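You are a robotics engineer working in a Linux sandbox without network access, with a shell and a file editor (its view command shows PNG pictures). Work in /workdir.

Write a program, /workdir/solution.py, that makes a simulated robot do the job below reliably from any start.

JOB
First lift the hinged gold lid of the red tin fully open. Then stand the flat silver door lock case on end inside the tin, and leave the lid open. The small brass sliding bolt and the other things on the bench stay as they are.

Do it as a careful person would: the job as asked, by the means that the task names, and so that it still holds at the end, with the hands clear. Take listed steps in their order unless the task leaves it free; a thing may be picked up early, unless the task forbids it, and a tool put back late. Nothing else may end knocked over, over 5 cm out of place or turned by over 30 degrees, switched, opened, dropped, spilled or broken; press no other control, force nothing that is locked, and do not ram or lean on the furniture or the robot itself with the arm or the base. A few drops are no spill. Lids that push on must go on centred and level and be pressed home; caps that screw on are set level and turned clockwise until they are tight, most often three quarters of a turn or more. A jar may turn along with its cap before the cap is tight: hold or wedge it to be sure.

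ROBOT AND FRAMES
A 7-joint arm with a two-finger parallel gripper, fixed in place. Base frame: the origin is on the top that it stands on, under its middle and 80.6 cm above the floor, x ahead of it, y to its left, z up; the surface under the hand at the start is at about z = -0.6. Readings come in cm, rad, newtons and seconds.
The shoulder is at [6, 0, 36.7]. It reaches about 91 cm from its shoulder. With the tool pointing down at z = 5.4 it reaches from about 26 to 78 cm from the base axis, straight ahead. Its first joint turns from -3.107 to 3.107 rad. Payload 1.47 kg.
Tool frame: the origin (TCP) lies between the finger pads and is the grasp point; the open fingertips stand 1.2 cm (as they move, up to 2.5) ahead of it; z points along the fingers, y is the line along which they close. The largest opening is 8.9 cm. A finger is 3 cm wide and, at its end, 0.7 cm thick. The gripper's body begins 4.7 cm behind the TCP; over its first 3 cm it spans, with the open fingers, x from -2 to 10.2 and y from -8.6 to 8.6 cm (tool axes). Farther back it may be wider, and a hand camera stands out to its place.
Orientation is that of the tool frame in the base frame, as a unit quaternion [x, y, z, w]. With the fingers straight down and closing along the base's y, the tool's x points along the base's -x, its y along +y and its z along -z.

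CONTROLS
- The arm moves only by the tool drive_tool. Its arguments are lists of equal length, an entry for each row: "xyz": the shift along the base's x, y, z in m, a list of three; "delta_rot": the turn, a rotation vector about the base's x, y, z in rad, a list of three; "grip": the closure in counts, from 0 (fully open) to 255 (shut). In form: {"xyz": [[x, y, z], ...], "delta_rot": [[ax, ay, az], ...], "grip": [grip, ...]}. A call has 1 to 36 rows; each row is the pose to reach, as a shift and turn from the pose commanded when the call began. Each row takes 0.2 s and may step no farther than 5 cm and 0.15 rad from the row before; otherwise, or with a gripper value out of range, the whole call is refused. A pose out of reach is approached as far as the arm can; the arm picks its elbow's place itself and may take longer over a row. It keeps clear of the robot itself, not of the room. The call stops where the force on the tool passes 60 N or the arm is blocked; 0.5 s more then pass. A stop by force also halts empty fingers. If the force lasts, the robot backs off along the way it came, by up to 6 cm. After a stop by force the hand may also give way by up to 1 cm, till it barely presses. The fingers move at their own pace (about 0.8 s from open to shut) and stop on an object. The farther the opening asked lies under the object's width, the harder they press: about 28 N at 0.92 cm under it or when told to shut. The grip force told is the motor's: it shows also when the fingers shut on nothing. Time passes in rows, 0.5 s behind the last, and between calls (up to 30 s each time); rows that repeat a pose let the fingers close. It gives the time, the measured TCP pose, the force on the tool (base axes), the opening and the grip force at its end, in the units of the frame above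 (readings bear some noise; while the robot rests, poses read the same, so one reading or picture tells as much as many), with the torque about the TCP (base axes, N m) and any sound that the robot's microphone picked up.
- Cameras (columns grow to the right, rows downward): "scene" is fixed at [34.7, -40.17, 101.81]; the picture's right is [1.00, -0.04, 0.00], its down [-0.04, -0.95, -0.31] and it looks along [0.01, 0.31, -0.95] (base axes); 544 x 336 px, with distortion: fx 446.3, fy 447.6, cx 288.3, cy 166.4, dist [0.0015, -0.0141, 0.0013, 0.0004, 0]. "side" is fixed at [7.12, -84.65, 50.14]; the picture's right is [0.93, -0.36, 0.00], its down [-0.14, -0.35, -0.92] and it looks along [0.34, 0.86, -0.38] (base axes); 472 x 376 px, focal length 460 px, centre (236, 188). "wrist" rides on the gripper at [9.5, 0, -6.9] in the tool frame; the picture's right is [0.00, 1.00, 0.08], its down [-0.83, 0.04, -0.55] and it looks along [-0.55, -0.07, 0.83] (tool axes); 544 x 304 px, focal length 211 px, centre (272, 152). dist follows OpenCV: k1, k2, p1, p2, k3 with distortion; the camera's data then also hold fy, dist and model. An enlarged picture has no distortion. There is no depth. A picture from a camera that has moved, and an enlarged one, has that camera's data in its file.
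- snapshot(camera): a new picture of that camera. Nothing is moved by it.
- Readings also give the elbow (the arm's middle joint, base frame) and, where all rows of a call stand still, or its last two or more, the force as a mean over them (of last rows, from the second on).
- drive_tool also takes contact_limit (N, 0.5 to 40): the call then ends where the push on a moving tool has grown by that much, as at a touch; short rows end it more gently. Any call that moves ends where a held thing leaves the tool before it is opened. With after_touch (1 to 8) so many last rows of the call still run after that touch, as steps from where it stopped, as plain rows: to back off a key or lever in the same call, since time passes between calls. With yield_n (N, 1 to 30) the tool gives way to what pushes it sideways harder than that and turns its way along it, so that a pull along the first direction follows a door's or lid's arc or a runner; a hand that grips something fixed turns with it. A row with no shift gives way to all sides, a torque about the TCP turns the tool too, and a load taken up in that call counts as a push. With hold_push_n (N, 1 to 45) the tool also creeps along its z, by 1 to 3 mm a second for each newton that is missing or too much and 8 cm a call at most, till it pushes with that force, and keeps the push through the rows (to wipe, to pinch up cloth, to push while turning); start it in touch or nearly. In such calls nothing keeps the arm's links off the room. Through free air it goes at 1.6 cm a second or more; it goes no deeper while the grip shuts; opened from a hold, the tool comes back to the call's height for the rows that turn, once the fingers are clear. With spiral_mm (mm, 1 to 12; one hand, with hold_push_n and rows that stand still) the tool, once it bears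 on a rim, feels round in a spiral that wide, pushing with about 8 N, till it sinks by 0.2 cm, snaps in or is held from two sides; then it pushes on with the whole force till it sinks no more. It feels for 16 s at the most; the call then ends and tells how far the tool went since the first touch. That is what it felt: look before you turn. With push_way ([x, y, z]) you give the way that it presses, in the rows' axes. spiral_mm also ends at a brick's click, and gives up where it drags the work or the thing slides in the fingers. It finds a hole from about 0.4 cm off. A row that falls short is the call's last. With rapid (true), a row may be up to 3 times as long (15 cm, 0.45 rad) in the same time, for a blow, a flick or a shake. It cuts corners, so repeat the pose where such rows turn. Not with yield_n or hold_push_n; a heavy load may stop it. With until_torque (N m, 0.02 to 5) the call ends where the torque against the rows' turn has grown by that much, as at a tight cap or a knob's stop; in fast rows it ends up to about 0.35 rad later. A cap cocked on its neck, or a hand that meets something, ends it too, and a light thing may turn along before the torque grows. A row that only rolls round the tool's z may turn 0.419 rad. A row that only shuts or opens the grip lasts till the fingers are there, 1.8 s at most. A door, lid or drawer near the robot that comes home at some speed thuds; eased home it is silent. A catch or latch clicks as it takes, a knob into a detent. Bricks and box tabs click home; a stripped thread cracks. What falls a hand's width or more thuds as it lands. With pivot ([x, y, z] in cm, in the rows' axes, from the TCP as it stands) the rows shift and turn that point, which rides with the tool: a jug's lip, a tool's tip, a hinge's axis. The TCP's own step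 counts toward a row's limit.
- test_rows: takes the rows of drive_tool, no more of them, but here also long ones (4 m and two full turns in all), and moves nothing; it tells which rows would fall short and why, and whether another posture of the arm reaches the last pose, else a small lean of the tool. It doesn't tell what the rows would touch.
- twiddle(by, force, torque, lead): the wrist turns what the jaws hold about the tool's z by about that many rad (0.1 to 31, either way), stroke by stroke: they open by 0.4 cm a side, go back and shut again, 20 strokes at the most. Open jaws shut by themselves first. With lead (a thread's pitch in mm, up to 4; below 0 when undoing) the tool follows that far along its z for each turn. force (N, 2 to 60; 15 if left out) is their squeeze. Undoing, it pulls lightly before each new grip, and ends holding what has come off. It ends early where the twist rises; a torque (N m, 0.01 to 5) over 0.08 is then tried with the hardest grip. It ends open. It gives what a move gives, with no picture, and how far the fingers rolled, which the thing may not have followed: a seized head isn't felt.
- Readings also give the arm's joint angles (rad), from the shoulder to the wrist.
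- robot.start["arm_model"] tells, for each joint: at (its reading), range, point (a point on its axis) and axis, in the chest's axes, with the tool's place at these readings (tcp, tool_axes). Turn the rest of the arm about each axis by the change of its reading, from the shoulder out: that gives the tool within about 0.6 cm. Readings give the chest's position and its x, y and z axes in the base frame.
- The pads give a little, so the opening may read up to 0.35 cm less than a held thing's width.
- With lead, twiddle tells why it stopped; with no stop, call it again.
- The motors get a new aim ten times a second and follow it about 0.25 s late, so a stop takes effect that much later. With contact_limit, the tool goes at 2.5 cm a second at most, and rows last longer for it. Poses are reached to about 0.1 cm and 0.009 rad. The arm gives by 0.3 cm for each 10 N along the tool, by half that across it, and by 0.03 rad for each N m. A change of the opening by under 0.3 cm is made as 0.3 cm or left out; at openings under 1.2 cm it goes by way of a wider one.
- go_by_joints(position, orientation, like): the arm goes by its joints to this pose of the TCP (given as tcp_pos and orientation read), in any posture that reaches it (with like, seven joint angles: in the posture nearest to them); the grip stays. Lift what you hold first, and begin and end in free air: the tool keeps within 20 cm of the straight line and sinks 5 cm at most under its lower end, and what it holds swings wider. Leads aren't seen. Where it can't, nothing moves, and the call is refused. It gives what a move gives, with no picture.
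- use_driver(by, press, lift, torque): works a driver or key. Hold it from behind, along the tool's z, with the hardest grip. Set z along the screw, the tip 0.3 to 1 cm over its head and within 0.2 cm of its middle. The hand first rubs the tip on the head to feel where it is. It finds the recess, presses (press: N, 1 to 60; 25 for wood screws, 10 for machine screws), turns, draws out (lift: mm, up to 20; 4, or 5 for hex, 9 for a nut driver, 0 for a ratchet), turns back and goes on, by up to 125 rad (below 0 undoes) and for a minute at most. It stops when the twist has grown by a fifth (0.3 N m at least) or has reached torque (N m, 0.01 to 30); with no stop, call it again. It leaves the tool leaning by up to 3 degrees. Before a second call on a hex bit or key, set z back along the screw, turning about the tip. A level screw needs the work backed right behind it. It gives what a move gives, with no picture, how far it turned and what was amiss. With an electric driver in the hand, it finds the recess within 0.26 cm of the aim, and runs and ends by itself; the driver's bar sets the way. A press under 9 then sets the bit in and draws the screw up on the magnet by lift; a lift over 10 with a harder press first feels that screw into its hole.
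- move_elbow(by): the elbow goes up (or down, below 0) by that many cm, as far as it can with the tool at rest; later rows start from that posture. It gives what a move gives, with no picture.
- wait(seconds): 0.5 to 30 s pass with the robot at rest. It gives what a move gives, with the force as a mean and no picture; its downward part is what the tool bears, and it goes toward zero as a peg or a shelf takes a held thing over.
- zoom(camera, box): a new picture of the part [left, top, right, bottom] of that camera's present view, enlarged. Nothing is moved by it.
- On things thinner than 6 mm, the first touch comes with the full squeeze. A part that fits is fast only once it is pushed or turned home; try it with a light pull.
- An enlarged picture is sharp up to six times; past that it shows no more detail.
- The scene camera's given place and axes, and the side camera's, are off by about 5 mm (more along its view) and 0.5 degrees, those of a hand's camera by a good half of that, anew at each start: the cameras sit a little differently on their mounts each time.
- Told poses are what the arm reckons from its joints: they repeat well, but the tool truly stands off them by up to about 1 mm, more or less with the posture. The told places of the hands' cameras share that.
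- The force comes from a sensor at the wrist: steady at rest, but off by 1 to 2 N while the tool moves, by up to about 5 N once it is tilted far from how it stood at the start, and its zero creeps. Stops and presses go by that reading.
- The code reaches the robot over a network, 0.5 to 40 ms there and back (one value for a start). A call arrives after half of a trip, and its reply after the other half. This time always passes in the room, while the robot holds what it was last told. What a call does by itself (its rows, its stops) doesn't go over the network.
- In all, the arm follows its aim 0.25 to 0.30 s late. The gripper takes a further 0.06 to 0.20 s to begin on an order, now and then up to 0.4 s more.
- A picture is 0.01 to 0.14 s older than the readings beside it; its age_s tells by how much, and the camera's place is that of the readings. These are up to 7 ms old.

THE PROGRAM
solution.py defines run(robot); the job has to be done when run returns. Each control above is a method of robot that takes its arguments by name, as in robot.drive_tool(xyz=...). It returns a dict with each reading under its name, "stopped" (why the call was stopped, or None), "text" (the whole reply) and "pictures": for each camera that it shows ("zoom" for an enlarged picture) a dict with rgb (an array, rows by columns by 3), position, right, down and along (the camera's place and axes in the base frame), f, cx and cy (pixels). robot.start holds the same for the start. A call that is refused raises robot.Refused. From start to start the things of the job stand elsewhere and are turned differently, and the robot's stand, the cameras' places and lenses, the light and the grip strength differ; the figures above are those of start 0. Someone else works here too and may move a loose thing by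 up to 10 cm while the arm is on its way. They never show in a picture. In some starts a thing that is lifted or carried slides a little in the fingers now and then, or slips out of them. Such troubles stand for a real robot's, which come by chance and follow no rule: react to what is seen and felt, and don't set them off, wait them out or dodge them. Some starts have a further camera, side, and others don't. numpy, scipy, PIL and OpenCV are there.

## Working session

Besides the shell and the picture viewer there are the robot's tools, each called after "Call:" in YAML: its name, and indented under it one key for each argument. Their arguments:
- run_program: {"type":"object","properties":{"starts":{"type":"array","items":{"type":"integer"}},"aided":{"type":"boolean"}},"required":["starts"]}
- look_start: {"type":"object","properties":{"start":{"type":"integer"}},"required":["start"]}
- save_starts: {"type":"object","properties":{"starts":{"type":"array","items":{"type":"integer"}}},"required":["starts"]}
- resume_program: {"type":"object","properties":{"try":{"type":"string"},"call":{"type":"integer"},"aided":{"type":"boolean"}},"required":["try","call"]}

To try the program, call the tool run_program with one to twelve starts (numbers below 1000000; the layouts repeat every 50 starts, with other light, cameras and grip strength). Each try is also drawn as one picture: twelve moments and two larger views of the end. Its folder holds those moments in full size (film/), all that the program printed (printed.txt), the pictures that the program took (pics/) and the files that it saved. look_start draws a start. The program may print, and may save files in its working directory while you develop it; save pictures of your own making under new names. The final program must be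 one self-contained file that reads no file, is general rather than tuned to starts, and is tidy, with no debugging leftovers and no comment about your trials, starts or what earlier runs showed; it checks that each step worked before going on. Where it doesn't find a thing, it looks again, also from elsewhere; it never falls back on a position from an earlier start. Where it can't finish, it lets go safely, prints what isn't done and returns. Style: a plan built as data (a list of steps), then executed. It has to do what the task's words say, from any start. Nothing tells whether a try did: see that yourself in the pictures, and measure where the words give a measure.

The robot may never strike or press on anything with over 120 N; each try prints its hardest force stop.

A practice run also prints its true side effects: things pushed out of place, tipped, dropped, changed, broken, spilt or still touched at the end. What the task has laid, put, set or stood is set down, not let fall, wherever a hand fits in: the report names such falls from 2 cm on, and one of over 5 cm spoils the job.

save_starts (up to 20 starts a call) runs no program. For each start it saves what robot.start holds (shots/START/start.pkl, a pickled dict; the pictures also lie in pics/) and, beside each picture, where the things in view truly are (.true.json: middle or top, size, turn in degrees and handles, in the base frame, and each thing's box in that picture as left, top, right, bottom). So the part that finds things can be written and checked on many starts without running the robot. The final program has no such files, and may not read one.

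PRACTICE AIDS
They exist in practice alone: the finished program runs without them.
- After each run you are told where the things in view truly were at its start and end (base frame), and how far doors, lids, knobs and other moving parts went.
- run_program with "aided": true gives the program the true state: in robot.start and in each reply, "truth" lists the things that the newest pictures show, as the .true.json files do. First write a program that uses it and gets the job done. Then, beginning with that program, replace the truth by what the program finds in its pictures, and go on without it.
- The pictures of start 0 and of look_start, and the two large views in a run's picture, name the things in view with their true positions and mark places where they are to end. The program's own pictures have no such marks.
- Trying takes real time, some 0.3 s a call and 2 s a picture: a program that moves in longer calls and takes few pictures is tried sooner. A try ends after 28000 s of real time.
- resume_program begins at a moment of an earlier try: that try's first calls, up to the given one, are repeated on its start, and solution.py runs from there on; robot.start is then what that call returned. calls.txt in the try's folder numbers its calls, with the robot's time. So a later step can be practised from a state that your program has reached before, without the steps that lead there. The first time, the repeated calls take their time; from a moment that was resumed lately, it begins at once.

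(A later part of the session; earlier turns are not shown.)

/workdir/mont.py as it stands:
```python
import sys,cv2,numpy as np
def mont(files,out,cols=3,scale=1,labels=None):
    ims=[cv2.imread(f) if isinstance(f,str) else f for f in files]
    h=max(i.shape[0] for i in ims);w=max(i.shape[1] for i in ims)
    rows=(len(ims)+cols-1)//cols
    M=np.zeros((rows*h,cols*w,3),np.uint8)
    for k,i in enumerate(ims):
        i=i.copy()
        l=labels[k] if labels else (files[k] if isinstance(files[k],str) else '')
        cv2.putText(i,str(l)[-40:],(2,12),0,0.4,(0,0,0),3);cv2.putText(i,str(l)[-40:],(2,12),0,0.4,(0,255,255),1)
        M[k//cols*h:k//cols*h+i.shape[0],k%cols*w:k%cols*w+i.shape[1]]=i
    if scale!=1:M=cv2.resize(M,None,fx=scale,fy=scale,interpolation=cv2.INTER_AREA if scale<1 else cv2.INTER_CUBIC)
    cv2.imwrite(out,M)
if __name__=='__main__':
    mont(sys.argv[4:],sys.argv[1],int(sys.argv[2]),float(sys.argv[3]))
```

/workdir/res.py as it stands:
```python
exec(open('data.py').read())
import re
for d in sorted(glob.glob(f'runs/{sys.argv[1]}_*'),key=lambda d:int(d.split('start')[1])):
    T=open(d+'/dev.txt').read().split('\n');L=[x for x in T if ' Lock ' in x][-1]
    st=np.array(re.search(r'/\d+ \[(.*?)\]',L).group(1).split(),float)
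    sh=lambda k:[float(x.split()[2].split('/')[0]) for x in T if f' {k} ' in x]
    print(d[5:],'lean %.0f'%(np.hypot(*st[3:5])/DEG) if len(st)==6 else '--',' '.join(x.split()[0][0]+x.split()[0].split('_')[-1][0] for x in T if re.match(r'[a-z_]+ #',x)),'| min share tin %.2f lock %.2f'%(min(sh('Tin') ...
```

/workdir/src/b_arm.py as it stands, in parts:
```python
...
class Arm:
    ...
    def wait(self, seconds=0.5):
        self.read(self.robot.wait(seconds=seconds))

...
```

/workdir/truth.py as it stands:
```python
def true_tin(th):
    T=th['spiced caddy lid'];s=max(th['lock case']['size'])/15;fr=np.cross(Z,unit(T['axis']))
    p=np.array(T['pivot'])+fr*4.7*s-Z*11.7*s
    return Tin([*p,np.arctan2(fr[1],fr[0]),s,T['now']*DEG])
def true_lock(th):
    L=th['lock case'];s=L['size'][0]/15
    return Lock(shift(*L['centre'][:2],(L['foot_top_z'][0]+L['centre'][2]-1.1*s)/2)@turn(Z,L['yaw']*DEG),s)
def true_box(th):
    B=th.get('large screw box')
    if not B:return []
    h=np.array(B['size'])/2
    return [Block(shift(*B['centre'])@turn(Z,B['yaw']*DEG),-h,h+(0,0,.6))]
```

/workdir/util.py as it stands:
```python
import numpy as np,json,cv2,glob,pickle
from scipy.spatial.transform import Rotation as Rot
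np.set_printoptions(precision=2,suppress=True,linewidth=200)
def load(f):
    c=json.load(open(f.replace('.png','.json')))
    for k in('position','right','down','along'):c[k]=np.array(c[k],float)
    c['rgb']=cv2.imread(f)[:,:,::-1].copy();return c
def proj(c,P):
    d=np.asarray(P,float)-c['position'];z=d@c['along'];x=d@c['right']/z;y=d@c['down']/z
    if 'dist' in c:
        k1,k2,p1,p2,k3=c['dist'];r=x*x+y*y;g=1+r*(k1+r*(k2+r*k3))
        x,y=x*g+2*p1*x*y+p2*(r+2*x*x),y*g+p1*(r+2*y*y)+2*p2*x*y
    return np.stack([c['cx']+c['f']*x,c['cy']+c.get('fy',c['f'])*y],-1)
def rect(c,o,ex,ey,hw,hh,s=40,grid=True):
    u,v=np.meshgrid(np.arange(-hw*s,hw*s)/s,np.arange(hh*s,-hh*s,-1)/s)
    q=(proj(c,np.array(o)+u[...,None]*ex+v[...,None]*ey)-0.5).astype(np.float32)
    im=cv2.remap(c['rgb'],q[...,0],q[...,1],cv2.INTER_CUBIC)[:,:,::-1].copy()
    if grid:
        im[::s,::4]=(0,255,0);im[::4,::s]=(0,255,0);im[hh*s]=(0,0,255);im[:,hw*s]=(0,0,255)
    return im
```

Call:
run_program:
  starts: [22,23,25,26,29,30]
  aided: true

```text
start 22: the program ran to its end; ended at 302 s after 215 calls; force stops 0; side effects: none; picture: runs/020_start22/film.png
truly, at the start (base frame, cm): spiced caddy lid middle [2.0, -40.7, 12.1], turned to -0.0 degrees (shut 0.0, open 105.0); lock case middle [41.2, -57.4, 0.9], turned -56.0 degrees; spiced tea caddy middle [2.0, -40.6, 5.7], turned 5.0 degrees; digital caliper middle [12.0, -39.7, 0.3], turned -89.0 degrees; caliper jaw middle [13.3, -33.6, 0.5], slid to -0.0 (shut 0.0, open 11.0)
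truly, at the end (base frame, cm): spiced caddy lid middle [1.5, -34.2, 16.6], turned to 105.0 degrees (shut 0.0, open 105.0); lock case middle [2.1, -41.0, 7.1], turned 94.0 degrees; inside of the spiced caddy top [1.9, -40.6, 0.0], turned 4.0 degrees; sliding clamp middle [22.4, -35.9, 0.7], turned -96.0 degrees; gauge fence middle [30.9, -31.4, 1.9], slid to 0.0 (shut 0.0, open 8.2); blue clamp jaw middle [23.6, -34.4, 0.7], slid to -3.39 (shut -3.4, open 10.7); pencil gauge middle [32.9, -29.0, 1.8], turned -130.0 degrees; caliper jaw middle [13.3, -33.6, 0.5], slid to -0.0 (shut 0.0, open 11.0); digital caliper middle [12.0, -39.7, 0.3], turned -89.0 degrees; top leg of the rule middle [14.4, -12.0, 0.9], turned to 0.0 degrees (shut 0.0, open 180.0); third leg of the rule middle [14.4, -12.0, 0.5], turned to 0.0 degrees (shut 0.0, open 180.0); red clamp jaw middle [24.2, -10.3, 0.7], slid to -3.39 (shut -3.4, open 10.7); second leg of the rule middle [14.4, -12.0, 0.2], turned to 0.0 degrees (shut 0.0, open 180.0); folding rule middle [14.4, -12.0, -0.1], turned -96.0 degrees; lock latch middle [1.6, -37.5, 5.2], slid to 0.14 (shut 0.0, open 1.1); bevel tongue middle [31.5, -8.7, 1.6], turned to 0.0 degrees (shut 0.0, open 90.0)
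truly, parts that move: spiced caddy lid turns from 0 (shut) to 105 (open) degrees: -0 at the start, -0 to 105 on the way, 105 at the end; caliper jaw slides from 0 (shut) to 110 (open) mm: -0 at the start, -0 to -0 on the way, -0 at the end; bolt knob slides from 0 (shut) to 28 (open) mm: -0 at the start, -0 to -0 on the way, -0 at the end; blue clamp jaw slides from -34 (shut) to 107 (open) mm: -33.9 at the start, -33.9 to -33.9 on the way, -33.9 at the end; gauge fence slides from 0 (shut) to 82 (open) mm: 0 at the start, 0 to 0 on the way, 0 at the end; strap hinge leaf turns from 0 (shut) to 175 (open) degrees: -0 at the start, -0 to -0 on the way, -0 at the end; steel butt hinge leaf turns from 0 (shut) to 175 (open) degrees: -0 at the start, -0 to -0 on the way, -0 at the end; bevel tongue turns from 0 (shut) to 90 (open) degrees: 0 at the start, 0 to 0 on the way, 0 at the end
Done: the lid is open and the lock case stands in the tin.

start 23: the program ran to its end; ended at 220 s after 150 calls; force stops 0; side effects: none; picture: runs/020_start23/film.png
truly, at the start (base frame, cm): spiced caddy lid middle [14.0, -49.6, 11.0], turned to 6.9 degrees (shut 0.0, open 105.0); lock case middle [50.2, -42.5, 0.1], turned -46.0 degrees; blue clamp jaw middle [29.0, -26.2, 0.1], slid to -3.47 (shut -3.5, open 10.9); bolt knob middle [35.5, -35.2, 0.3], slid to -0.0 (shut 0.0, open 2.9); sliding clamp middle [28.2, -27.9, 0.1], turned -82.0 degrees; barrel bolt middle [35.8, -35.7, 0.0], turned -60.0 degrees; digital caliper middle [18.0, -30.7, -0.4], turned -83.0 degrees; caliper jaw middle [18.5, -24.5, -0.2], slid to -0.0 (shut 0.0, open 11.0); gauge fence middle [35.6, -13.0, 1.3], slid to 0.0 (shut 0.0, open 8.5); spiced tea caddy middle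 [14.0, -49.6, 4.6], turned 145.0 degrees; pencil gauge middle [34.4, -10.0, 1.2], turned -68.0 degrees; grinding disc middle [61.3, -29.2, 9.1], turned -64.0 degrees; strap hinge leaf middle [42.1, -14.5, -0.8], turned to -0.0 degrees (shut 0.0, open 175.0)
truly, at the end (base frame, cm): spiced caddy lid middle [10.8, -55.0, 14.5], turned to 105.0 degrees (shut 0.0, open 105.0); lock case middle [14.4, -50.1, 5.8], turned 146.0 degrees; inside of the spiced caddy top [14.2, -50.0, -0.7], turned 146.0 degrees; lock latch middle [11.7, -48.6, 4.1], slid to 0.19 (shut 0.0, open 1.0); spiced tea caddy middle [14.2, -50.0, 4.6], turned 146.0 degrees; digital caliper middle [18.0, -30.7, -0.4], turned -83.0 degrees; bolt knob middle [35.5, -35.2, 0.3], slid to -0.0 (shut 0.0, open 2.9); barrel bolt middle [35.8, -35.7, 0.0], turned -60.0 degrees; caliper jaw middle [18.5, -24.5, -0.2], slid to -0.0 (shut 0.0, open 11.0); blue clamp jaw middle [29.0, -26.2, 0.1], slid to -3.47 (shut -3.5, open 10.9); sliding clamp middle [28.2, -27.9, 0.1], turned -82.0 degrees; door spindle middle [46.4, -46.6, -0.5], turned -39.0 degrees; door spindle middle [45.8, -50.7, -0.5], turned -26.0 degrees; gauge fence middle [35.6, -13.0, 1.3], slid to 0.0 (shut 0.0, open 8.5); pencil gauge middle [34.4, -10.0, 1.2], turned -68.0 degrees; strap hinge leaf middle [42.1, -14.5, -0.8], turned to -0.0 degrees (shut 0.0, open 175.0)
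truly, parts that move: spiced caddy lid turns from 0 (shut) to 105 (open) degrees: 6.9 at the start, 6.8 to 105 on the way, 105 at the end; blue clamp jaw slides from -35 (shut) to 109 (open) mm: -34.7 at the start, -34.7 to -34.7 on the way, -34.7 at the end; bolt knob slides from 0 (shut) to 29 (open) mm: -0 at the start, -0 to -0 on the way, -0 at the end; caliper jaw slides from 0 (shut) to 110 (open) mm: -0 at the start, -0 to -0 on the way, -0 at the end; gauge fence slides from 0 (shut) to 85 (open) mm: 0 at the start, 0 to 0 on the way, 0 at the end; strap hinge leaf turns from 0 (shut) to 175 (open) degrees: -0 at the start, -0 to -0 on the way, -0 at the end; lock latch slides from 0 (shut) to 10 (open) mm: -0 at the start, -0 to 1.9 on the way, 1.9 at the end; top leg of the rule turns from 0 (shut) to 180 (open) degrees: 0 at the start, 0 to 0 on the way, 0 at the end
Done: the lid is open and the lock case stands in the tin.

start 25: the program ran to its end; ended at 302 s after 205 calls; force stops 0; side effects: none; picture: runs/020_start25/film.png
truly, at the start (base frame, cm): spiced caddy lid middle [34.0, -52.2, 12.7], turned to 5.7 degrees (shut 0.0, open 105.0); lock case middle [51.7, -47.4, 0.8], turned -47.0 degrees; digital caliper middle [15.3, -33.4, 0.1], turned -59.0 degrees
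truly, at the end (base frame, cm): spiced caddy lid middle [38.0, -57.3, 16.8], turned to 104.4 degrees (shut 0.0, open 105.0); lock case middle [34.3, -51.8, 7.1], turned -133.0 degrees; inside of the spiced caddy top [34.2, -52.1, -0.2], turned -144.0 degrees; lock latch middle [32.1, -54.6, 5.2], slid to 0.16 (shut 0.0, open 1.2); spiced tea caddy middle [34.2, -52.1, 5.7], turned -144.0 degrees; bolt knob middle [39.8, -34.4, 0.9], slid to -0.0 (shut 0.0, open 3.0); barrel bolt middle [39.8, -34.9, 0.5], turned -86.0 degrees; blue clamp jaw middle [29.5, -30.3, 0.6], slid to -3.38 (shut -3.4, open 10.6); door spindle middle [47.9, -51.5, 0.0], turned -45.0 degrees; sliding clamp middle [28.7, -32.0, 0.6], turned -79.0 degrees; door spindle middle [47.3, -57.9, 0.0], turned -7.0 degrees; digital caliper middle [15.3, -33.4, 0.1], turned -59.0 degrees; gauge fence middle [37.6, -21.7, 1.7], slid to 0.0 (shut 0.0, open 8.1); caliper jaw middle [13.2, -27.5, 0.3], slid to -0.0 (shut 0.0, open 11.0); pencil gauge middle [37.8, -18.7, 1.7], turned -93.0 degrees; grinding disc middle [62.7, -33.6, 8.4], turned -69.0 degrees
truly, parts that move: spiced caddy lid turns from 0 (shut) to 105 (open) degrees: 5.7 at the start, 5.5 to 105 on the way, 104.4 at the end; blue clamp jaw slides from -34 (shut) to 106 (open) mm: -33.8 at the start, -33.8 to -33.8 on the way, -33.8 at the end; caliper jaw slides from 0 (shut) to 110 (open) mm: -0 at the start, -0 to -0 on the way, -0 at the end; bolt knob slides from 0 (shut) to 30 (open) mm: -0 at the start, -0 to -0 on the way, -0 at the end; gauge fence slides from 0 (shut) to 81 (open) mm: 0 at the start, 0 to 0 on the way, 0 at the end; strap hinge leaf turns from 0 (shut) to 175 (open) degrees: -0 at the start, -0 to -0 on the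 way, -0 at the end; red clamp jaw slides from -34 (shut) to 106 (open) mm: -33.8 at the start, -33.8 to -33.8 on the way, -33.8 at the end; steel butt hinge leaf turns from 0 (shut) to 175 (open) degrees: -0 at the start, -0 to -0 on the way, -0 at the end
Could not pick up the lock case: the lock case is not where it was
Done: the lid is open and the lock case stands in the tin.

start 26: the program ran to its end; ended at 231 s after 157 calls; force stops 0; side effects: none; picture: runs/020_start26/film.png
truly, at the start (base frame, cm): spiced caddy lid middle [34.8, -40.6, 13.5], turned to 17.1 degrees (shut 0.0, open 105.0); lock case middle [62.6, -3.3, 0.3], turned -12.0 degrees; spiced tea caddy middle [34.7, -40.4, 5.3], turned -161.0 degrees; digital caliper middle [27.8, -16.0, -0.3], turned -32.0 degrees
truly, at the end (base frame, cm): spiced caddy lid middle [36.6, -46.3, 16.6], turned to 104.5 degrees (shut 0.0, open 105.0); lock case middle [33.8, -39.9, 6.7], turned -71.0 degrees; inside of the spiced caddy top [34.4, -40.0, -0.6], turned -161.0 degrees; spiced tea caddy middle [34.4, -40.0, 5.3], turned -161.0 degrees; lock latch middle [35.3, -43.2, 4.8], slid to 0.2 (shut 0.0, open 1.2); digital caliper middle [27.8, -16.0, -0.3], turned -32.0 degrees; caliper jaw middle [23.3, -11.6, -0.1], slid to -0.0 (shut 0.0, open 11.0); blue clamp jaw middle [37.7, -4.9, 0.1], slid to -3.32 (shut -3.3, open 10.4); bolt knob middle [48.7, -6.2, 0.4], slid to -0.0 (shut 0.0, open 2.8); barrel bolt middle [49.0, -6.5, 0.0], turned -45.0 degrees; sliding clamp middle [37.7, -6.8, 0.1], turned -55.0 degrees; door spindle middle [66.1, -14.1, -0.4], turned 32.0 degrees; door spindle middle [63.4, -8.6, -0.4], turned -7.0 degrees; gauge fence middle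 [36.3, 10.4, 1.2], slid to 0.0 (shut 0.0, open 7.7)
truly, parts that move: spiced caddy lid turns from 0 (shut) to 105 (open) degrees: 17.1 at the start, 17 to 105 on the way, 104.5 at the end; caliper jaw slides from 0 (shut) to 110 (open) mm: -0 at the start, -0 to -0 on the way, -0 at the end; blue clamp jaw slides from -33 (shut) to 104 (open) mm: -33.2 at the start, -33.2 to -33.2 on the way, -33.2 at the end; bolt knob slides from 0 (shut) to 28 (open) mm: -0 at the start, -0 to -0 on the way, -0 at the end; lock latch slides from 0 (shut) to 12 (open) mm: -0 at the start, -0 to 2 on the way, 2 at the end; gauge fence slides from 0 (shut) to 77 (open) mm: 0 at the start, 0 to 0 on the way, 0 at the end; strap hinge leaf turns from 0 (shut) to 175 (open) degrees: -0 at the start, -0 to -0 on the way, -0 at the end
Done: the lid is open and the lock case stands in the tin.

start 29: the program ran to its end; ended at 221 s after 152 calls; force stops 0; side effects: none; picture: runs/020_start29/film.png
truly, at the start (base frame, cm): spiced caddy lid middle [9.3, -50.2, 11.9], turned to -0.0 degrees (shut 0.0, open 105.0); lock case middle [43.6, -49.4, 0.2], turned -55.0 degrees; spiced tea caddy middle [9.4, -50.3, 5.2], turned -126.0 degrees; caliper jaw middle [8.7, -30.1, -0.2], slid to -0.0 (shut 0.0, open 11.0); digital caliper middle [10.6, -36.1, -0.5], turned -61.0 degrees; blue clamp jaw middle [25.0, -28.1, 0.1], slid to -3.63 (shut -3.6, open 11.4); sliding clamp middle [23.8, -29.7, 0.1], turned -92.0 degrees
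truly, at the end (base frame, cm): spiced caddy lid middle [14.5, -54.4, 16.5], turned to 104.2 degrees (shut 0.0, open 105.0); lock case middle [9.1, -50.0, 6.7], turned -133.0 degrees; inside of the spiced caddy top [9.2, -50.5, -0.7], turned -126.0 degrees; spiced tea caddy middle [9.2, -50.5, 5.2], turned -126.0 degrees; lock latch middle [7.1, -53.1, 4.7], slid to 0.18 (shut 0.0, open 1.2); digital caliper middle [10.6, -36.1, -0.5], turned -61.0 degrees; caliper jaw middle [8.7, -30.1, -0.2], slid to -0.0 (shut 0.0, open 11.0); blue clamp jaw middle [25.0, -28.1, 0.1], slid to -3.63 (shut -3.6, open 11.4); sliding clamp middle [23.8, -29.7, 0.1], turned -92.0 degrees; bolt knob middle [33.9, -35.2, 0.3], slid to -0.0 (shut 0.0, open 3.1); barrel bolt middle [34.1, -35.8, 0.0], turned -76.0 degrees; gauge fence middle [32.3, -22.8, 1.0], slid to 0.0 (shut 0.0, open 7.5); door spindle middle [39.5, -52.3, -0.5], turned -54.0 degrees; door spindle middle [38.6, -58.0, -0.5], turned -27.0 degrees; pencil gauge middle [32.4, -20.0, 0.9], turned -92.0 degrees
truly, parts that move: spiced caddy lid turns from 0 (shut) to 105 (open) degrees: -0 at the start, -0 to 105 on the way, 104.2 at the end; caliper jaw slides from 0 (shut) to 110 (open) mm: -0 at the start, -0 to -0 on the way, -0 at the end; blue clamp jaw slides from -36 (shut) to 114 (open) mm: -36.3 at the start, -36.3 to -36.3 on the way, -36.3 at the end; bolt knob slides from 0 (shut) to 31 (open) mm: -0 at the start, -0 to -0 on the way, -0 at the end; gauge fence slides from 0 (shut) to 75 (open) mm: 0 at the start, 0 to 0 on the way, 0 at the end; strap hinge leaf turns from 0 (shut) to 175 (open) degrees: -0 at the start, -0 to -0 on the way, -0 at the end; steel butt hinge leaf turns from 0 (shut) to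 175 (open) degrees: -0 at the start, -0 to -0 on the way, -0 at the end; bevel tongue turns from 0 (shut) to 90 (open) degrees: 0 at the start, 0 to 0 on the way, 0 at the end
Done: the lid is open and the lock case stands in the tin.

start 30: the program ran to its end; ended at 210 s after 150 calls; force stops 0; side effects: none; picture: runs/020_start30/film.png
truly, at the start (base frame, cm): spiced caddy lid middle [39.0, -37.0, 13.2], turned to 20.6 degrees (shut 0.0, open 105.0); lock case middle [67.1, -4.6, 0.7], turned -6.0 degrees; bolt knob middle [51.5, -9.6, 0.9], slid to -0.0 (shut 0.0, open 3.0); barrel bolt middle [52.0, -9.5, 0.5], turned 6.0 degrees; blue clamp jaw middle [39.7, -3.6, 0.6], slid to -3.27 (shut -3.3, open 10.3); digital caliper middle [35.0, -17.3, 0.1], turned -67.0 degrees; caliper jaw middle [33.8, -11.2, 0.3], slid to -0.0 (shut 0.0, open 11.0); gauge fence middle [45.3, 3.2, 1.9], slid to 0.0 (shut 0.0, open 8.6); sliding clamp middle [40.0, -5.4, 0.6], turned -47.0 degrees; pencil gauge middle [42.7, 5.1, 1.8], turned -36.0 degrees; spiced tea caddy middle [39.2, -36.9, 5.4], turned 122.0 degrees; door spindle middle [68.3, -11.3, 0.0], turned 8.0 degrees; grinding disc middle [66.5, 12.8, 8.5], turned -43.0 degrees; door spindle middle [70.5, -14.9, 0.0], turned 13.0 degrees
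truly, at the end (base frame, cm): spiced caddy lid middle [33.9, -40.2, 15.8], turned to 104.9 degrees (shut 0.0, open 105.0); lock case middle [39.9, -38.2, 7.3], turned 121.0 degrees; inside of the spiced caddy top [39.2, -37.1, -0.2], turned 121.0 degrees; lock latch middle [38.1, -35.7, 4.9], slid to -0.0 (shut 0.0, open 1.1); spiced tea caddy middle [39.2, -37.1, 5.4], turned 121.0 degrees; digital caliper middle [35.0, -17.3, 0.1], turned -67.0 degrees; caliper jaw middle [33.8, -11.2, 0.3], slid to -0.0 (shut 0.0, open 11.0); bolt knob middle [51.5, -9.6, 0.9], slid to -0.0 (shut 0.0, open 3.0); barrel bolt middle [52.0, -9.5, 0.5], turned 6.0 degrees
truly, parts that move: spiced caddy lid turns from 0 (shut) to 105 (open) degrees: 20.6 at the start, 20.2 to 105 on the way, 104.9 at the end; bolt knob slides from 0 (shut) to 30 (open) mm: -0 at the start, -0 to -0 on the way, -0 at the end; blue clamp jaw slides from -33 (shut) to 103 (open) mm: -32.7 at the start, -32.7 to -32.7 on the way, -32.7 at the end; caliper jaw slides from 0 (shut) to 110 (open) mm: -0 at the start, -0 to -0 on the way, -0 at the end; gauge fence slides from 0 (shut) to 86 (open) mm: 0 at the start, 0 to 0 on the way, 0 at the end; top leg of the rule turns from 0 (shut) to 180 (open) degrees: 0 at the start, 0 to 0 on the way, 0 at the end; lock latch slides from 0 (shut) to 11 (open) mm: -0 at the start, -0 to -0 on the way, -0 at the end; strap hinge leaf turns from 0 (shut) to 175 (open) degrees: -0 at the start, -0 to -0 on the way, -0 at the end
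Done: the lid is open and the lock case stands in the tin.
```

```bash
cd /workdir && python res.py 020; grep -h tilt runs/020*/dev.txt
```

```text
020_start22 lean 14 cc ft fl sl ft sl ft pl sl ft fl sl ft ee | min share tin 0.42 lock 0.41 carton [0.54] short ['0.0'] ref 0 345s
020_start23 lean 15 cc ft fl sl ft pl sl ft fl ee | min share tin 0.48 lock 0.44 carton [0.59] short ['0.0'] ref 0 267s
020_start25 lean 14 cc ft fl sl ft sl ft pl fl pl sl ft fl ee | min share tin 0.37 lock 0.03 carton [0.52, 0.52] short ['0.0'] ref 0 357s
020_start26 lean 15 cc ft fl sl ft pl sl ft fl ee | min share tin 0.44 lock 0.37 carton [0.43] short ['0.0'] ref 0 281s
020_start29 lean 14 cc ft fl sl ft pl sl ft fl ee | min share tin 0.46 lock 0.41 carton [0.53] short ['0.0'] ref 0 258s
020_start30 lean 3 cc ft fl sl ft pl sl ft fl ee | min share tin 0.41 lock 0.45 carton [0.47] short ['0.0'] ref 0 250s
  tilt [ 0.21  0.06 -0.  ]
  tilt [ 0.16  0.17 -0.  ]
  tilt [ 0.04  0.21 -0.  ]
  tilt [-0.03  0.21 -0.  ]
  tilt [ 0.26 -0.1  -0.  ]
  tilt [-0.02 -0.    0.  ]
```

View /workdir/runs/020_start26/film.png

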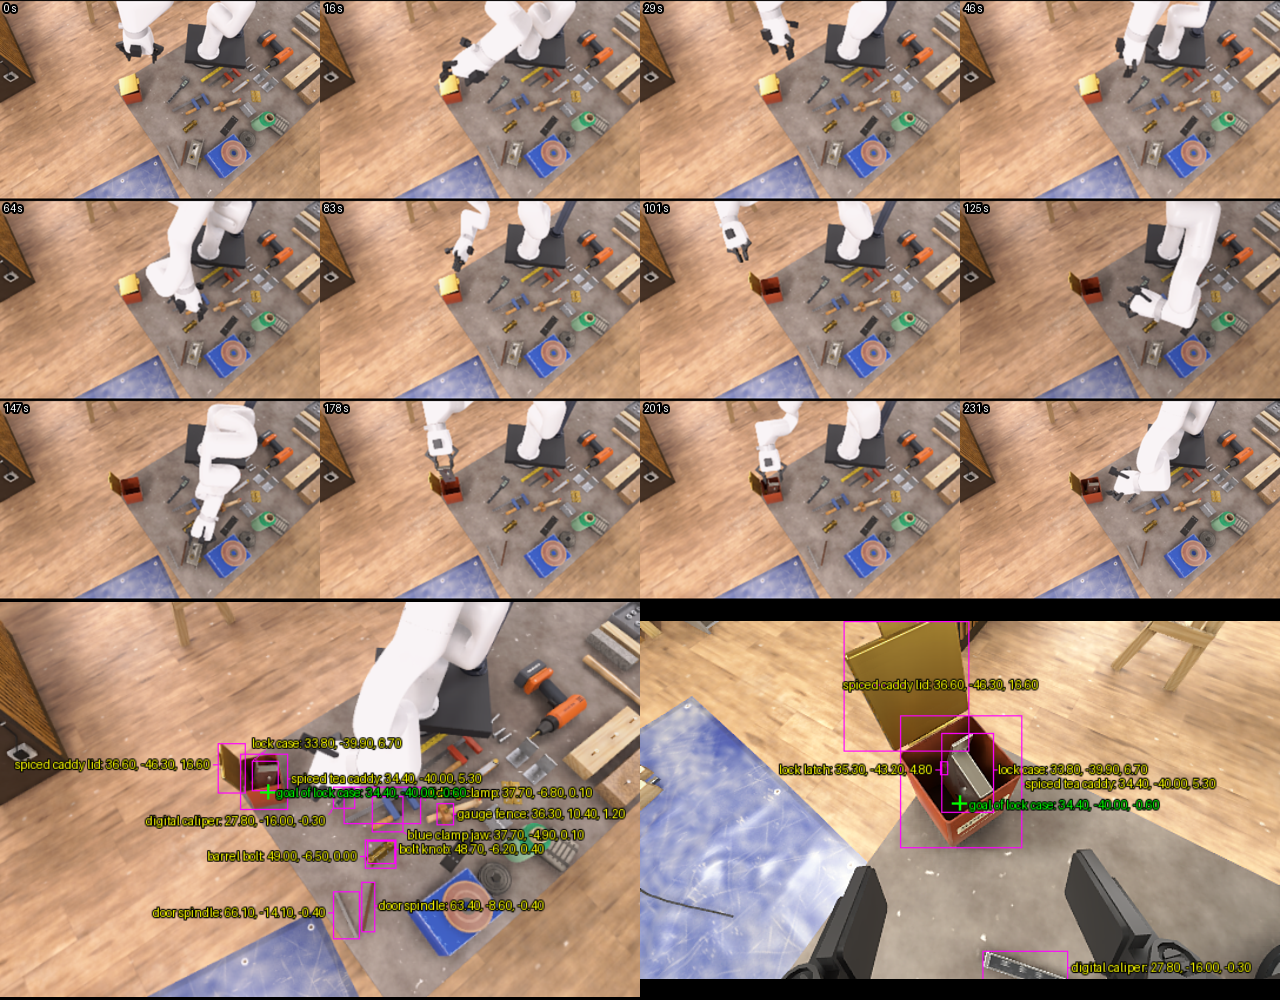

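```bash
cd /workdir && for r in 010 011 012 013 014 015 016 018; do python res.py $r 2>/dev/null | cut -c1-24 | tr '\n' ';'; echo; done; ls runs | head -40 | tr '\n' ' '; ls runs/020_start26 runs/020_start26/film; tail -40 runs/020_start26/calls.txt | cut -c1-200
```

```text
011_start1 lean 1 cc ft ;011_start27 lean 68 cc f;
012_start1 lean 24 cc ft;012_start2 lean 22 cc ft;012_start4 lean 17 cc ft;012_start5 lean 17 cc ft;012_start6 lean 22 cc ft;012_start7 lean 21 cc ft;012_start11 lean 15 cc f;012_start27 lean 14 cc f;
013_start2 lean 26 cc ft;013_start7 lean 14 cc ft;013_start8 lean 22 cc ft;013_start9 lean 5 cc ft ;
014_start2 lean 14 cc ft;014_start8 lean 14 cc ft;014_start10 lean 1 cc ft;014_start12 lean 3 cc ft;014_start24 lean 1 cc ft;014_start34 lean 2 cc ft;
015_start0 lean 13 cc ft;015_start13 lean 15 cc f;
016_start14 lean 3 cc ft;016_start15 lean 15 cc f;016_start16 lean 14 cc f;016_start17 lean 14 cc f;016_start18 lean 14 cc f;016_start19 -- cc ft fl ;
018_start3 lean 17 cc ft;018_start14 lean 14 cc f;018_start15 lean 15 cc f;018_start19 lean 2 cc ft;018_start20 lean 14 cc f;018_start21 lean 3 cc ft;
003_start0 004_start0 005_start0 005_start22 007_start0 007_start10 007_start27 008_start0 008_start10 008_start27 008_start3 009_start0 009_start24 009_start27 009_start28 009_start3 009_start37 010_start1 010_start27 010_start28 011_start1 011_start27 012_start1 012_start11 012_start2 012_start27 012_start4 012_start5 012_start6 012_start7 013_start2 013_start7 013_start8 013_start9 014_start10 014_start12 014_start2 014_start24 014_start34 014_start8 runs/020_start26:
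calls.txt
dev.txt
film
film.png
log.pkl
pics
printed.txt
solution.py

runs/020_start26/film:
00_0s.png
01_16s.png
02_29s.png
03_46s.png
04_64s.png
05_83s.png
06_101s.png
07_125s.png
08_147s.png
09_178s.png
10_201s.png
11_231s.png
118 171.7 s wait
119 171.7 s snapshot
120 177.0 s drive_tool
121 178.0 s wait
122 178.1 s snapshot
123 185.9 s drive_tool
124 188.7 s drive_tool
125 189.7 s wait
126 189.7 s snapshot
127 193.4 s drive_tool
128 194.8 s drive_tool
129 196.2 s drive_tool
130 197.5 s drive_tool
131 200.7 s drive_tool
132 205.1 s drive_tool
133 206.1 s go_by_joints
134 207.0 s go_by_joints
135 208.1 s go_by_joints
136 209.0 s go_by_joints
137 210.2 s drive_tool
138 211.2 s wait
139 211.2 s zoom
140 212.6 s go_by_joints
141 213.8 s go_by_joints
142 215.0 s go_by_joints
143 216.3 s go_by_joints
144 217.3 s wait
145 217.3 s zoom
146 220.8 s go_by_joints
147 221.9 s go_by_joints
148 222.9 s go_by_joints
149 224.0 s go_by_joints
150 225.0 s wait
151 225.0 s zoom
152 226.1 s go_by_joints
153 227.1 s go_by_joints
154 228.9 s go_by_joints
155 230.1 s go_by_joints
156 231.1 s wait
157 231.1 s zoom
```

```bash
cd /workdir && cat data.py && tail -22 runs/020_start26/dev.txt | cut -c1-170 && cat > solution.py <<'EOF'
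import pickle
def run(robot):
    out=[]
    print([k for k in robot.start])
    for s in (0,1,2,5,10):
        if s:robot.wait(seconds=s)
        out.append(robot.snapshot(camera='wrist'))
    pickle.dump((robot.start,out),open('seq.pkl','wb'))
EOF
```

```text
import glob,json,pickle,time,sys,os
for f in sorted(glob.glob('src/[a-f]_*.py'))+['truth.py']:exec(open(f).read())
from mont import mont
from util import proj,rect
np.set_printoptions(precision=2,suppress=True,linewidth=200)
def shots():
    for d in sorted(glob.glob('shots/*'),key=lambda d:int(d.split('/')[1])):
        s=int(d.split('/')[1]);st=pickle.load(open(d+'/start.pkl','rb'));th={}
        for f in glob.glob(d+'/pics/*.true.json'):
            for t in json.load(open(f))['things']: th[t['name']]=t
        yield s,st,th
def logs(pat='runs/00[789]*'):
    for f in sorted(glob.glob(pat+'/log.pkl')):
        yield f.split('/')[1],pickle.load(open(f,'rb'))[0]
def arr(p): return {k:(np.array(v,float) if k in('position','right','down','along') else v) for k,v in p.items()}
def mkview(pic,tool=None,gap=None,fix=np.eye(4),screens=()):
    P=camera_pose(pic)
    if tool is not None:P=tool@fix@inverse(tool)@P
    return View(pic['rgb'],P,pic['f'],(pic['cx'],pic['cy']),(Fingers(tool,gap).blocks() if gap is not None else [])+list(screens))
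def draw(v,things,k=2,edges=False):
    im=v.rgb[:,:,::-1].copy()
    if edges:
        m=v.maps[:12].min(0);im//=3;im[m<.7]=(0,140,255);im[m==0]=255;im[(v.maps[RED]==0)&(m>.7),2]=120;im[(v.maps[BLUE]==0)&(m>.7),0]=200
    im=cv2.resize(im,None,fx=k,fy=k,interpolation=cv2.INTER_CUBIC)
    for t in things:
        M=Marks(v,t);px,la=M.pixels,M.layers;m=M.match(px,1.5)
        for p,l,g in zip(px,la,m):
            if l<12:cv2.circle(im,tuple((p*k).astype(int)),1,(0,255,0) if g>.5 else (255,0,255),-1)
    return im
def log(name): return pickle.load(open(glob.glob(f'runs/{name}/log.pkl')[0],'rb'))[0]
def eview(e,screens=(),fingers=True):
    P=camera_pose(e['pic'])
    w=e['src']=='wrist' or e['cam']=='wrist'
    if w and e['offset'] is not None:P=(shift(*e['tool'][:3,:3]@e['offset']) if e['offset'].ndim==1 else e['tool']@e['offset']@inverse(e['tool']))@P
    return View(e['pic']['rgb'],P,e['pic']['f'],(e['pic']['cx'],e['pic']['cy']),(Fingers(e['tool'],e['gap']).blocks() if w and fingers else [])+list(screens))
def eblocks(e): return [Block(p,-h,h) for p,h in e['nb']]
def earm(s,e=None):
    class r:start=pickle.load(open(f'shots/{s%50 if s%50<40 else 0}/start.pkl','rb'))
    A=Arm(r)
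    if e:
        A.pose,A.joints,A.gap=e['tool'],e['joints'],e['gap'];A.load=e['load'] and Lock(*e['load'])
    return A
  stop#97 drive_tool in row 17: TOUCH [58.09, -2.4, 1.55] [-0.2, 0.0, 0.9] [0.04, -0.02, 0.04]
  stop#98 drive_tool in row 3: TOUCH [58.07, -2.41, 1.55] [-0.7, -0.2, 1.2] [0.04, -0.01, 0.05]
  left 0.81 [-0.7 -0.2  1.2]
  [18] Lock 0.44/79 [-0.04 -0.02  0.05  0.   -0.    0.  ] err [-0.   -0.03 -0.17] s-0.000
  gap 5.66
  [19] Lock 0.53/73 [-0.32 -0.    0.02 -0.01  0.03 -0.  ] err [-0.1  -0.06 -0.26] s-0.000
stand_lock #105 182s
  c3.6 short 0.0 [-0.03 -0.73 -0.68]
  [20] Lock 0.46/74 [-0.01  0.01  0.33 -0.01 -0.05  0.01] err [ 0.12 -0.04 -0.05] s-0.000
  c2.8 short 0.0 [-0.04 -0.67 -0.74]
  [21] Lock 0.49/74 [-0.    0.01  0.28 -0.02 -0.05 -0.  ] err [ 0.08  0.06 -0.05] s-0.000
  [22] Tin 0.51/78 [ 34.37 -40.    -0.87   1.91   1.07   1.83] err [-0.11  0.05  0.09 -0.51 -0.   -0.05]
  [23] Tin 0.55/49 [ 34.46 -39.98  -0.9    1.91   1.07   1.85] err [-0.02  0.08  0.06 -0.31 -0.01  0.89]
  stop#127 drive_tool in row 16: TOUCH [32.06, -40.58, 12.89] [-0.2, -0.1, -3.0] [-0.08, 0.08, 0.01]
  stop#128 drive_tool in row 4: TOUCH [32.06, -40.52, 12.89] [0.1, -0.1, -2.6] [-0.07, 0.09, 0.03]
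  left 0.68 [ 0.1 -0.1 -2.6]
find_tin #132 251s
  [25] Tin 0.49/274 [ 34.38 -39.88  -0.91   1.91   1.07   1.84] err [-0.05  0.16  0.05 -0.05 -0.04  0.9 ]
find_lock #145 264s
  [27] Lock 0.37/95 [ 1.87  0.05 -0.43  0.03  0.26  0.17] err [-0.02  0.22 -0.09] s-0.004
>> Done: the lid is open and the lock case stands in the tin.
end #157 281s
```

Call:
resume_program:
  try: "020_start26"
  call: 129
  aided: true

```text
start 26: the program ran to its end; ended at 216 s after 9 calls; force stops 0; side effects: lock case is still touched; picture: runs/021_start26/film.png
truly, at the start (base frame, cm): spiced caddy lid middle [34.8, -40.6, 13.5], turned to 17.1 degrees (shut 0.0, open 105.0); lock case middle [62.6, -3.3, 0.3], turned -12.0 degrees; spiced tea caddy middle [34.7, -40.4, 5.3], turned -161.0 degrees; digital caliper middle [27.8, -16.0, -0.3], turned -32.0 degrees
truly, at the end (base frame, cm): spiced caddy lid middle [36.7, -46.4, 16.5], turned to 105.0 degrees (shut 0.0, open 105.0); lock case middle [33.9, -39.9, 7.6], turned -75.0 degrees; spiced tea caddy middle [34.5, -40.1, 5.3], turned -160.0 degrees; digital caliper middle [27.8, -16.0, -0.3], turned -32.0 degrees; caliper jaw middle [23.3, -11.6, -0.1], slid to -0.0 (shut 0.0, open 11.0); blue clamp jaw middle [37.7, -4.9, 0.1], slid to -3.32 (shut -3.3, open 10.4); sliding clamp middle [37.7, -6.8, 0.1], turned -55.0 degrees; bolt knob middle [48.7, -6.2, 0.4], slid to -0.0 (shut 0.0, open 2.8); barrel bolt middle [49.0, -6.5, 0.0], turned -45.0 degrees
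truly, parts that move: spiced caddy lid turns from 0 (shut) to 105 (open) degrees: 17.1 at the start, 17 to 105 on the way, 105 at the end; caliper jaw slides from 0 (shut) to 110 (open) mm: -0 at the start, -0 to -0 on the way, -0 at the end; blue clamp jaw slides from -33 (shut) to 104 (open) mm: -33.2 at the start, -33.2 to -33.2 on the way, -33.2 at the end; bolt knob slides from 0 (shut) to 28 (open) mm: -0 at the start, -0 to -0 on the way, -0 at the end; lock latch slides from 0 (shut) to 12 (open) mm: -0 at the start, -0 to -0 on the way, -0 at the end; gauge fence slides from 0 (shut) to 77 (open) mm: 0 at the start, 0 to 0 on the way, 0 at the end; strap hinge leaf turns from 0 (shut) to 175 (open) degrees: -0 at the start, -0 to -0 on the way, -0 at the end
['stopped', 'text', 't', 'tcp_pos', 'orientation', 'contact_force', 'mean force', 'ft_torque', 'finger_gap', 'gripper_force', 'joint angles', 'elbow', "joints allow a turn about the tool's z of", 'chest position', 'chest axes', 'truth', 'pictures', 'arm_model']
```

```bash
cd /workdir && cat > sq.py <<'EOF'
from data import *
st,out=pickle.load(open(glob.glob(f'runs/{sys.argv[1]}*/seq.pkl')[0],'rb'))
for r in out:
    T={t['name']:t for t in r['truth']}
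    print(r.get('t'),r.get('tcp_pos'),r.get('finger_gap'),[(np.array(T[k]['centre']),np.array(T[k]['size']) if k=='lock case' else '') for k in('lock case','lock latch','spiced tea caddy') if k in T])
print(T['lock case'])
ims=[r['pictures']['wrist']['rgb'][:,100:480,::-1] for r in out]
cv2.imwrite('seq.png',np.hstack([ims[0],ims[len(ims)//2],ims[-1]]))
EOF
python sq.py 021
```

```text
None None None [(array([ 33.9, -39.9,   7.6]), array([16.1,  5.6,  2.4])), (array([ 35. , -43. ,   4.8]), ''), (array([ 34.5, -40.1,   5.3]), '')]
None None None [(array([ 33.9, -39.9,   7.6]), array([16.1,  5.6,  2.4])), (array([ 35. , -43. ,   4.8]), ''), (array([ 34.5, -40.1,   5.3]), '')]
None None None [(array([ 33.9, -39.9,   7.6]), array([16.1,  5.6,  2.4])), (array([ 35. , -43. ,   4.8]), ''), (array([ 34.5, -40.1,   5.3]), '')]
None None None [(array([ 33.9, -39.9,   7.6]), array([16.1,  5.6,  2.4])), (array([ 35. , -43. ,   4.8]), ''), (array([ 34.5, -40.1,   5.3]), '')]
None None None [(array([ 33.9, -39.9,   7.6]), array([16.1,  5.6,  2.4])), (array([ 35. , -43. ,   4.8]), ''), (array([ 34.5, -40.1,   5.3]), '')]
{'name': 'lock case', 'centre': [33.9, -39.9, 7.6], 'size': [16.1, 5.6, 2.4], 'yaw': -75.0, 'tilt': 90, 'foot_top_z': [-0.5, 15.7]}
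```

Call:
resume_program:
  try: "020_start26"
  call: 131
  aided: true

```text
start 26: the program ran to its end; ended at 221 s after 9 calls; force stops 0; side effects: the hand isn't clear of spiced caddy lid; picture: runs/022_start26/film.png
truly, at the start (base frame, cm): spiced caddy lid middle [34.8, -40.6, 13.5], turned to 17.1 degrees (shut 0.0, open 105.0); lock case middle [62.6, -3.3, 0.3], turned -12.0 degrees; spiced tea caddy middle [34.7, -40.4, 5.3], turned -161.0 degrees; digital caliper middle [27.8, -16.0, -0.3], turned -32.0 degrees
truly, at the end (base frame, cm): spiced caddy lid middle [36.6, -46.3, 16.6], turned to 104.5 degrees (shut 0.0, open 105.0); lock case middle [33.8, -39.9, 6.7], turned -71.0 degrees; spiced tea caddy middle [34.4, -40.0, 5.3], turned -161.0 degrees; digital caliper middle [27.8, -16.0, -0.3], turned -32.0 degrees; caliper jaw middle [23.3, -11.6, -0.1], slid to -0.0 (shut 0.0, open 11.0); blue clamp jaw middle [37.7, -4.9, 0.1], slid to -3.32 (shut -3.3, open 10.4); sliding clamp middle [37.7, -6.8, 0.1], turned -55.0 degrees; bolt knob middle [48.7, -6.2, 0.4], slid to -0.0 (shut 0.0, open 2.8); barrel bolt middle [49.0, -6.5, 0.0], turned -45.0 degrees; door spindle middle [66.1, -14.1, -0.4], turned 32.0 degrees
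truly, parts that move: spiced caddy lid turns from 0 (shut) to 105 (open) degrees: 17.1 at the start, 17.1 to 105 on the way, 104.5 at the end; caliper jaw slides from 0 (shut) to 110 (open) mm: -0 at the start, -0 to -0 on the way, -0 at the end; blue clamp jaw slides from -33 (shut) to 104 (open) mm: -33.2 at the start, -33.2 to -33.2 on the way, -33.2 at the end; bolt knob slides from 0 (shut) to 28 (open) mm: -0 at the start, -0 to -0 on the way, -0 at the end
['stopped', 'text', 't', 'tcp_pos', 'orientation', 'contact_force', 'ft_torque', 'finger_gap', 'gripper_force', 'joint angles', 'elbow', "joints allow a turn about the tool's z of", 'chest position', 'chest axes', 'truth', 'pictures', 'arm_model']
```

```bash
cd /workdir && cp seq.png seq1.png && python sq.py 022 && python -c "
import cv2,numpy as np
cv2.imwrite('seq2.png',np.vstack([cv2.imread('seq1.png'),cv2.imread('seq.png')]))"
```

```text
None None None [(array([ 33.8, -39.9,   6.7]), array([16.1,  5.6,  2.4])), (array([ 34.4, -40. ,   5.3]), '')]
None None None [(array([ 33.8, -39.9,   6.7]), array([16.1,  5.6,  2.4])), (array([ 34.4, -40. ,   5.3]), '')]
None None None [(array([ 33.8, -39.9,   6.7]), array([16.1,  5.6,  2.4])), (array([ 34.4, -40. ,   5.3]), '')]
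None None None [(array([ 33.8, -39.9,   6.7]), array([16.1,  5.6,  2.4])), (array([ 34.4, -40. ,   5.3]), '')]
None None None [(array([ 33.8, -39.9,   6.7]), array([16.1,  5.6,  2.4])), (array([ 34.4, -40. ,   5.3]), '')]
{'name': 'lock case', 'centre': [33.8, -39.9, 6.7], 'size': [16.1, 5.6, 2.4], 'yaw': -71.0, 'tilt': 90, 'foot_top_z': [-1.8, 15.2]}
```

View /workdir/seq2.png

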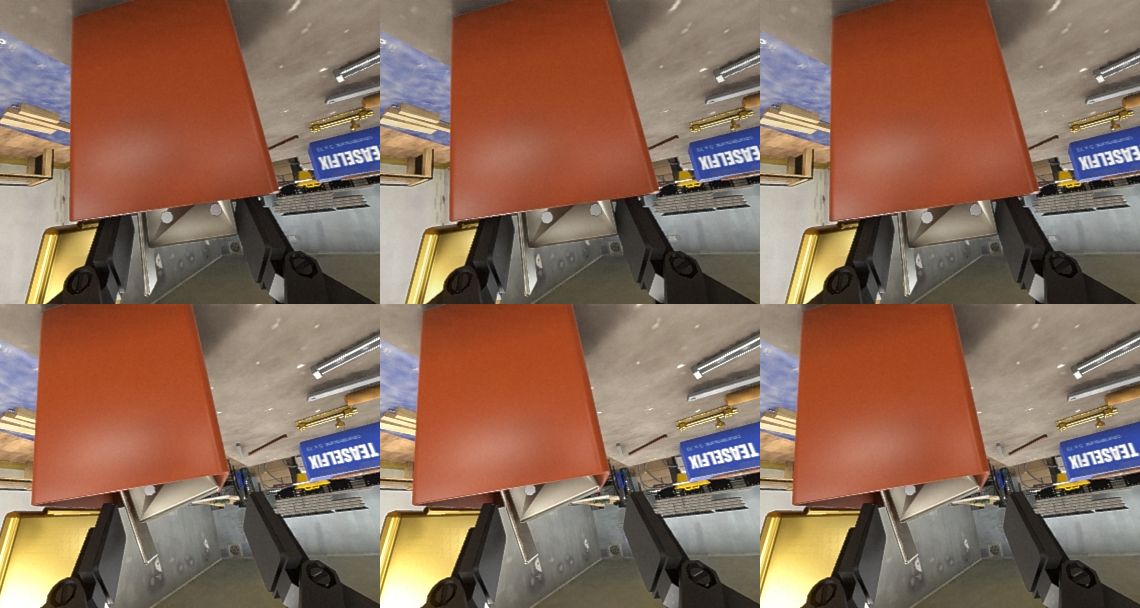

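```bash
cd /workdir && python -c "
import pickle,glob
for r in('021','022'):
    st,_=pickle.load(open(glob.glob(f'runs/{r}*/seq.pkl')[0],'rb'));print(st['tcp_pos'],st['orientation'],st['finger_gap'],st['contact_force'])
"
```

```text
[32.07, -40.51, 12.91] [-0.082, 0.928, 0.064, 0.357] 6.2 [0.0, 0.7, 0.6]
[31.64, -38.66, 14.13] [-0.081, 0.929, 0.068, 0.356] 7.22 [0.1, -0.3, 0.1]
```

```bash
cd /workdir && cat > solution.py <<'EOF'
import pickle,numpy as np
def run(robot):
    out=[]
    g=lambda gap:int(round(255*(1-gap/8.87)))
    def mv(d,n,gap):
        r=robot.drive_tool(xyz=[(np.array(d)*(i+1)/n/100).tolist() for i in range(n)],delta_rot=[[0,0,0]]*n,grip=[g(gap)]*n)
        s=robot.snapshot(camera='wrist');s.update({k:r[k] for k in('t','tcp_pos','finger_gap')});s['t']=r['contact_force'];out.append(s)
    for i in range(3):mv((0,0,.41),2,6.16)
    for i in range(8):mv((-.43/8,1.85/8,0),2,6.16)
    mv((0,0,0),2,7.16)
    pickle.dump((robot.start,out),open('seq.pkl','wb'))
EOF
```

```text
(no output)
```

Call:
resume_program:
  try: "020_start26"
  call: 129
  aided: true

```text
start 26: the program ran to its end; ended at 208 s after 24 calls; force stops 0; side effects: the hand isn't clear of spiced caddy lid; picture: runs/023_start26/film.png
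truly, at the start (base frame, cm): spiced caddy lid middle [34.8, -40.6, 13.5], turned to 17.1 degrees (shut 0.0, open 105.0); lock case middle [62.6, -3.3, 0.3], turned -12.0 degrees; spiced tea caddy middle [34.7, -40.4, 5.3], turned -161.0 degrees; digital caliper middle [27.8, -16.0, -0.3], turned -32.0 degrees
truly, at the end (base frame, cm): spiced caddy lid middle [36.6, -46.3, 16.5], turned to 104.9 degrees (shut 0.0, open 105.0); lock case middle [33.9, -39.8, 6.7], turned -72.0 degrees; spiced tea caddy middle [34.4, -40.0, 5.3], turned -161.0 degrees; lock latch middle [35.3, -43.1, 4.8], slid to 0.22 (shut 0.0, open 1.2); digital caliper middle [27.8, -16.0, -0.3], turned -32.0 degrees; caliper jaw middle [23.3, -11.6, -0.1], slid to -0.0 (shut 0.0, open 11.0); blue clamp jaw middle [37.7, -4.9, 0.1], slid to -3.32 (shut -3.3, open 10.4); sliding clamp middle [37.7, -6.8, 0.1], turned -55.0 degrees; bolt knob middle [48.7, -6.2, 0.4], slid to -0.0 (shut 0.0, open 2.8); barrel bolt middle [49.0, -6.5, 0.0], turned -45.0 degrees; door spindle middle [66.1, -14.1, -0.4], turned 32.0 degrees
truly, parts that move: spiced caddy lid turns from 0 (shut) to 105 (open) degrees: 17.1 at the start, 17.1 to 105 on the way, 104.9 at the end; caliper jaw slides from 0 (shut) to 110 (open) mm: -0 at the start, -0 to -0 on the way, -0 at the end; blue clamp jaw slides from -33 (shut) to 104 (open) mm: -33.2 at the start, -33.2 to -33.2 on the way, -33.2 at the end; bolt knob slides from 0 (shut) to 28 (open) mm: -0 at the start, -0 to -0 on the way, -0 at the end; lock latch slides from 0 (shut) to 12 (open) mm: 2.2 at the start, 2.2 to 2.2 on the way, 2.2 at the end
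```

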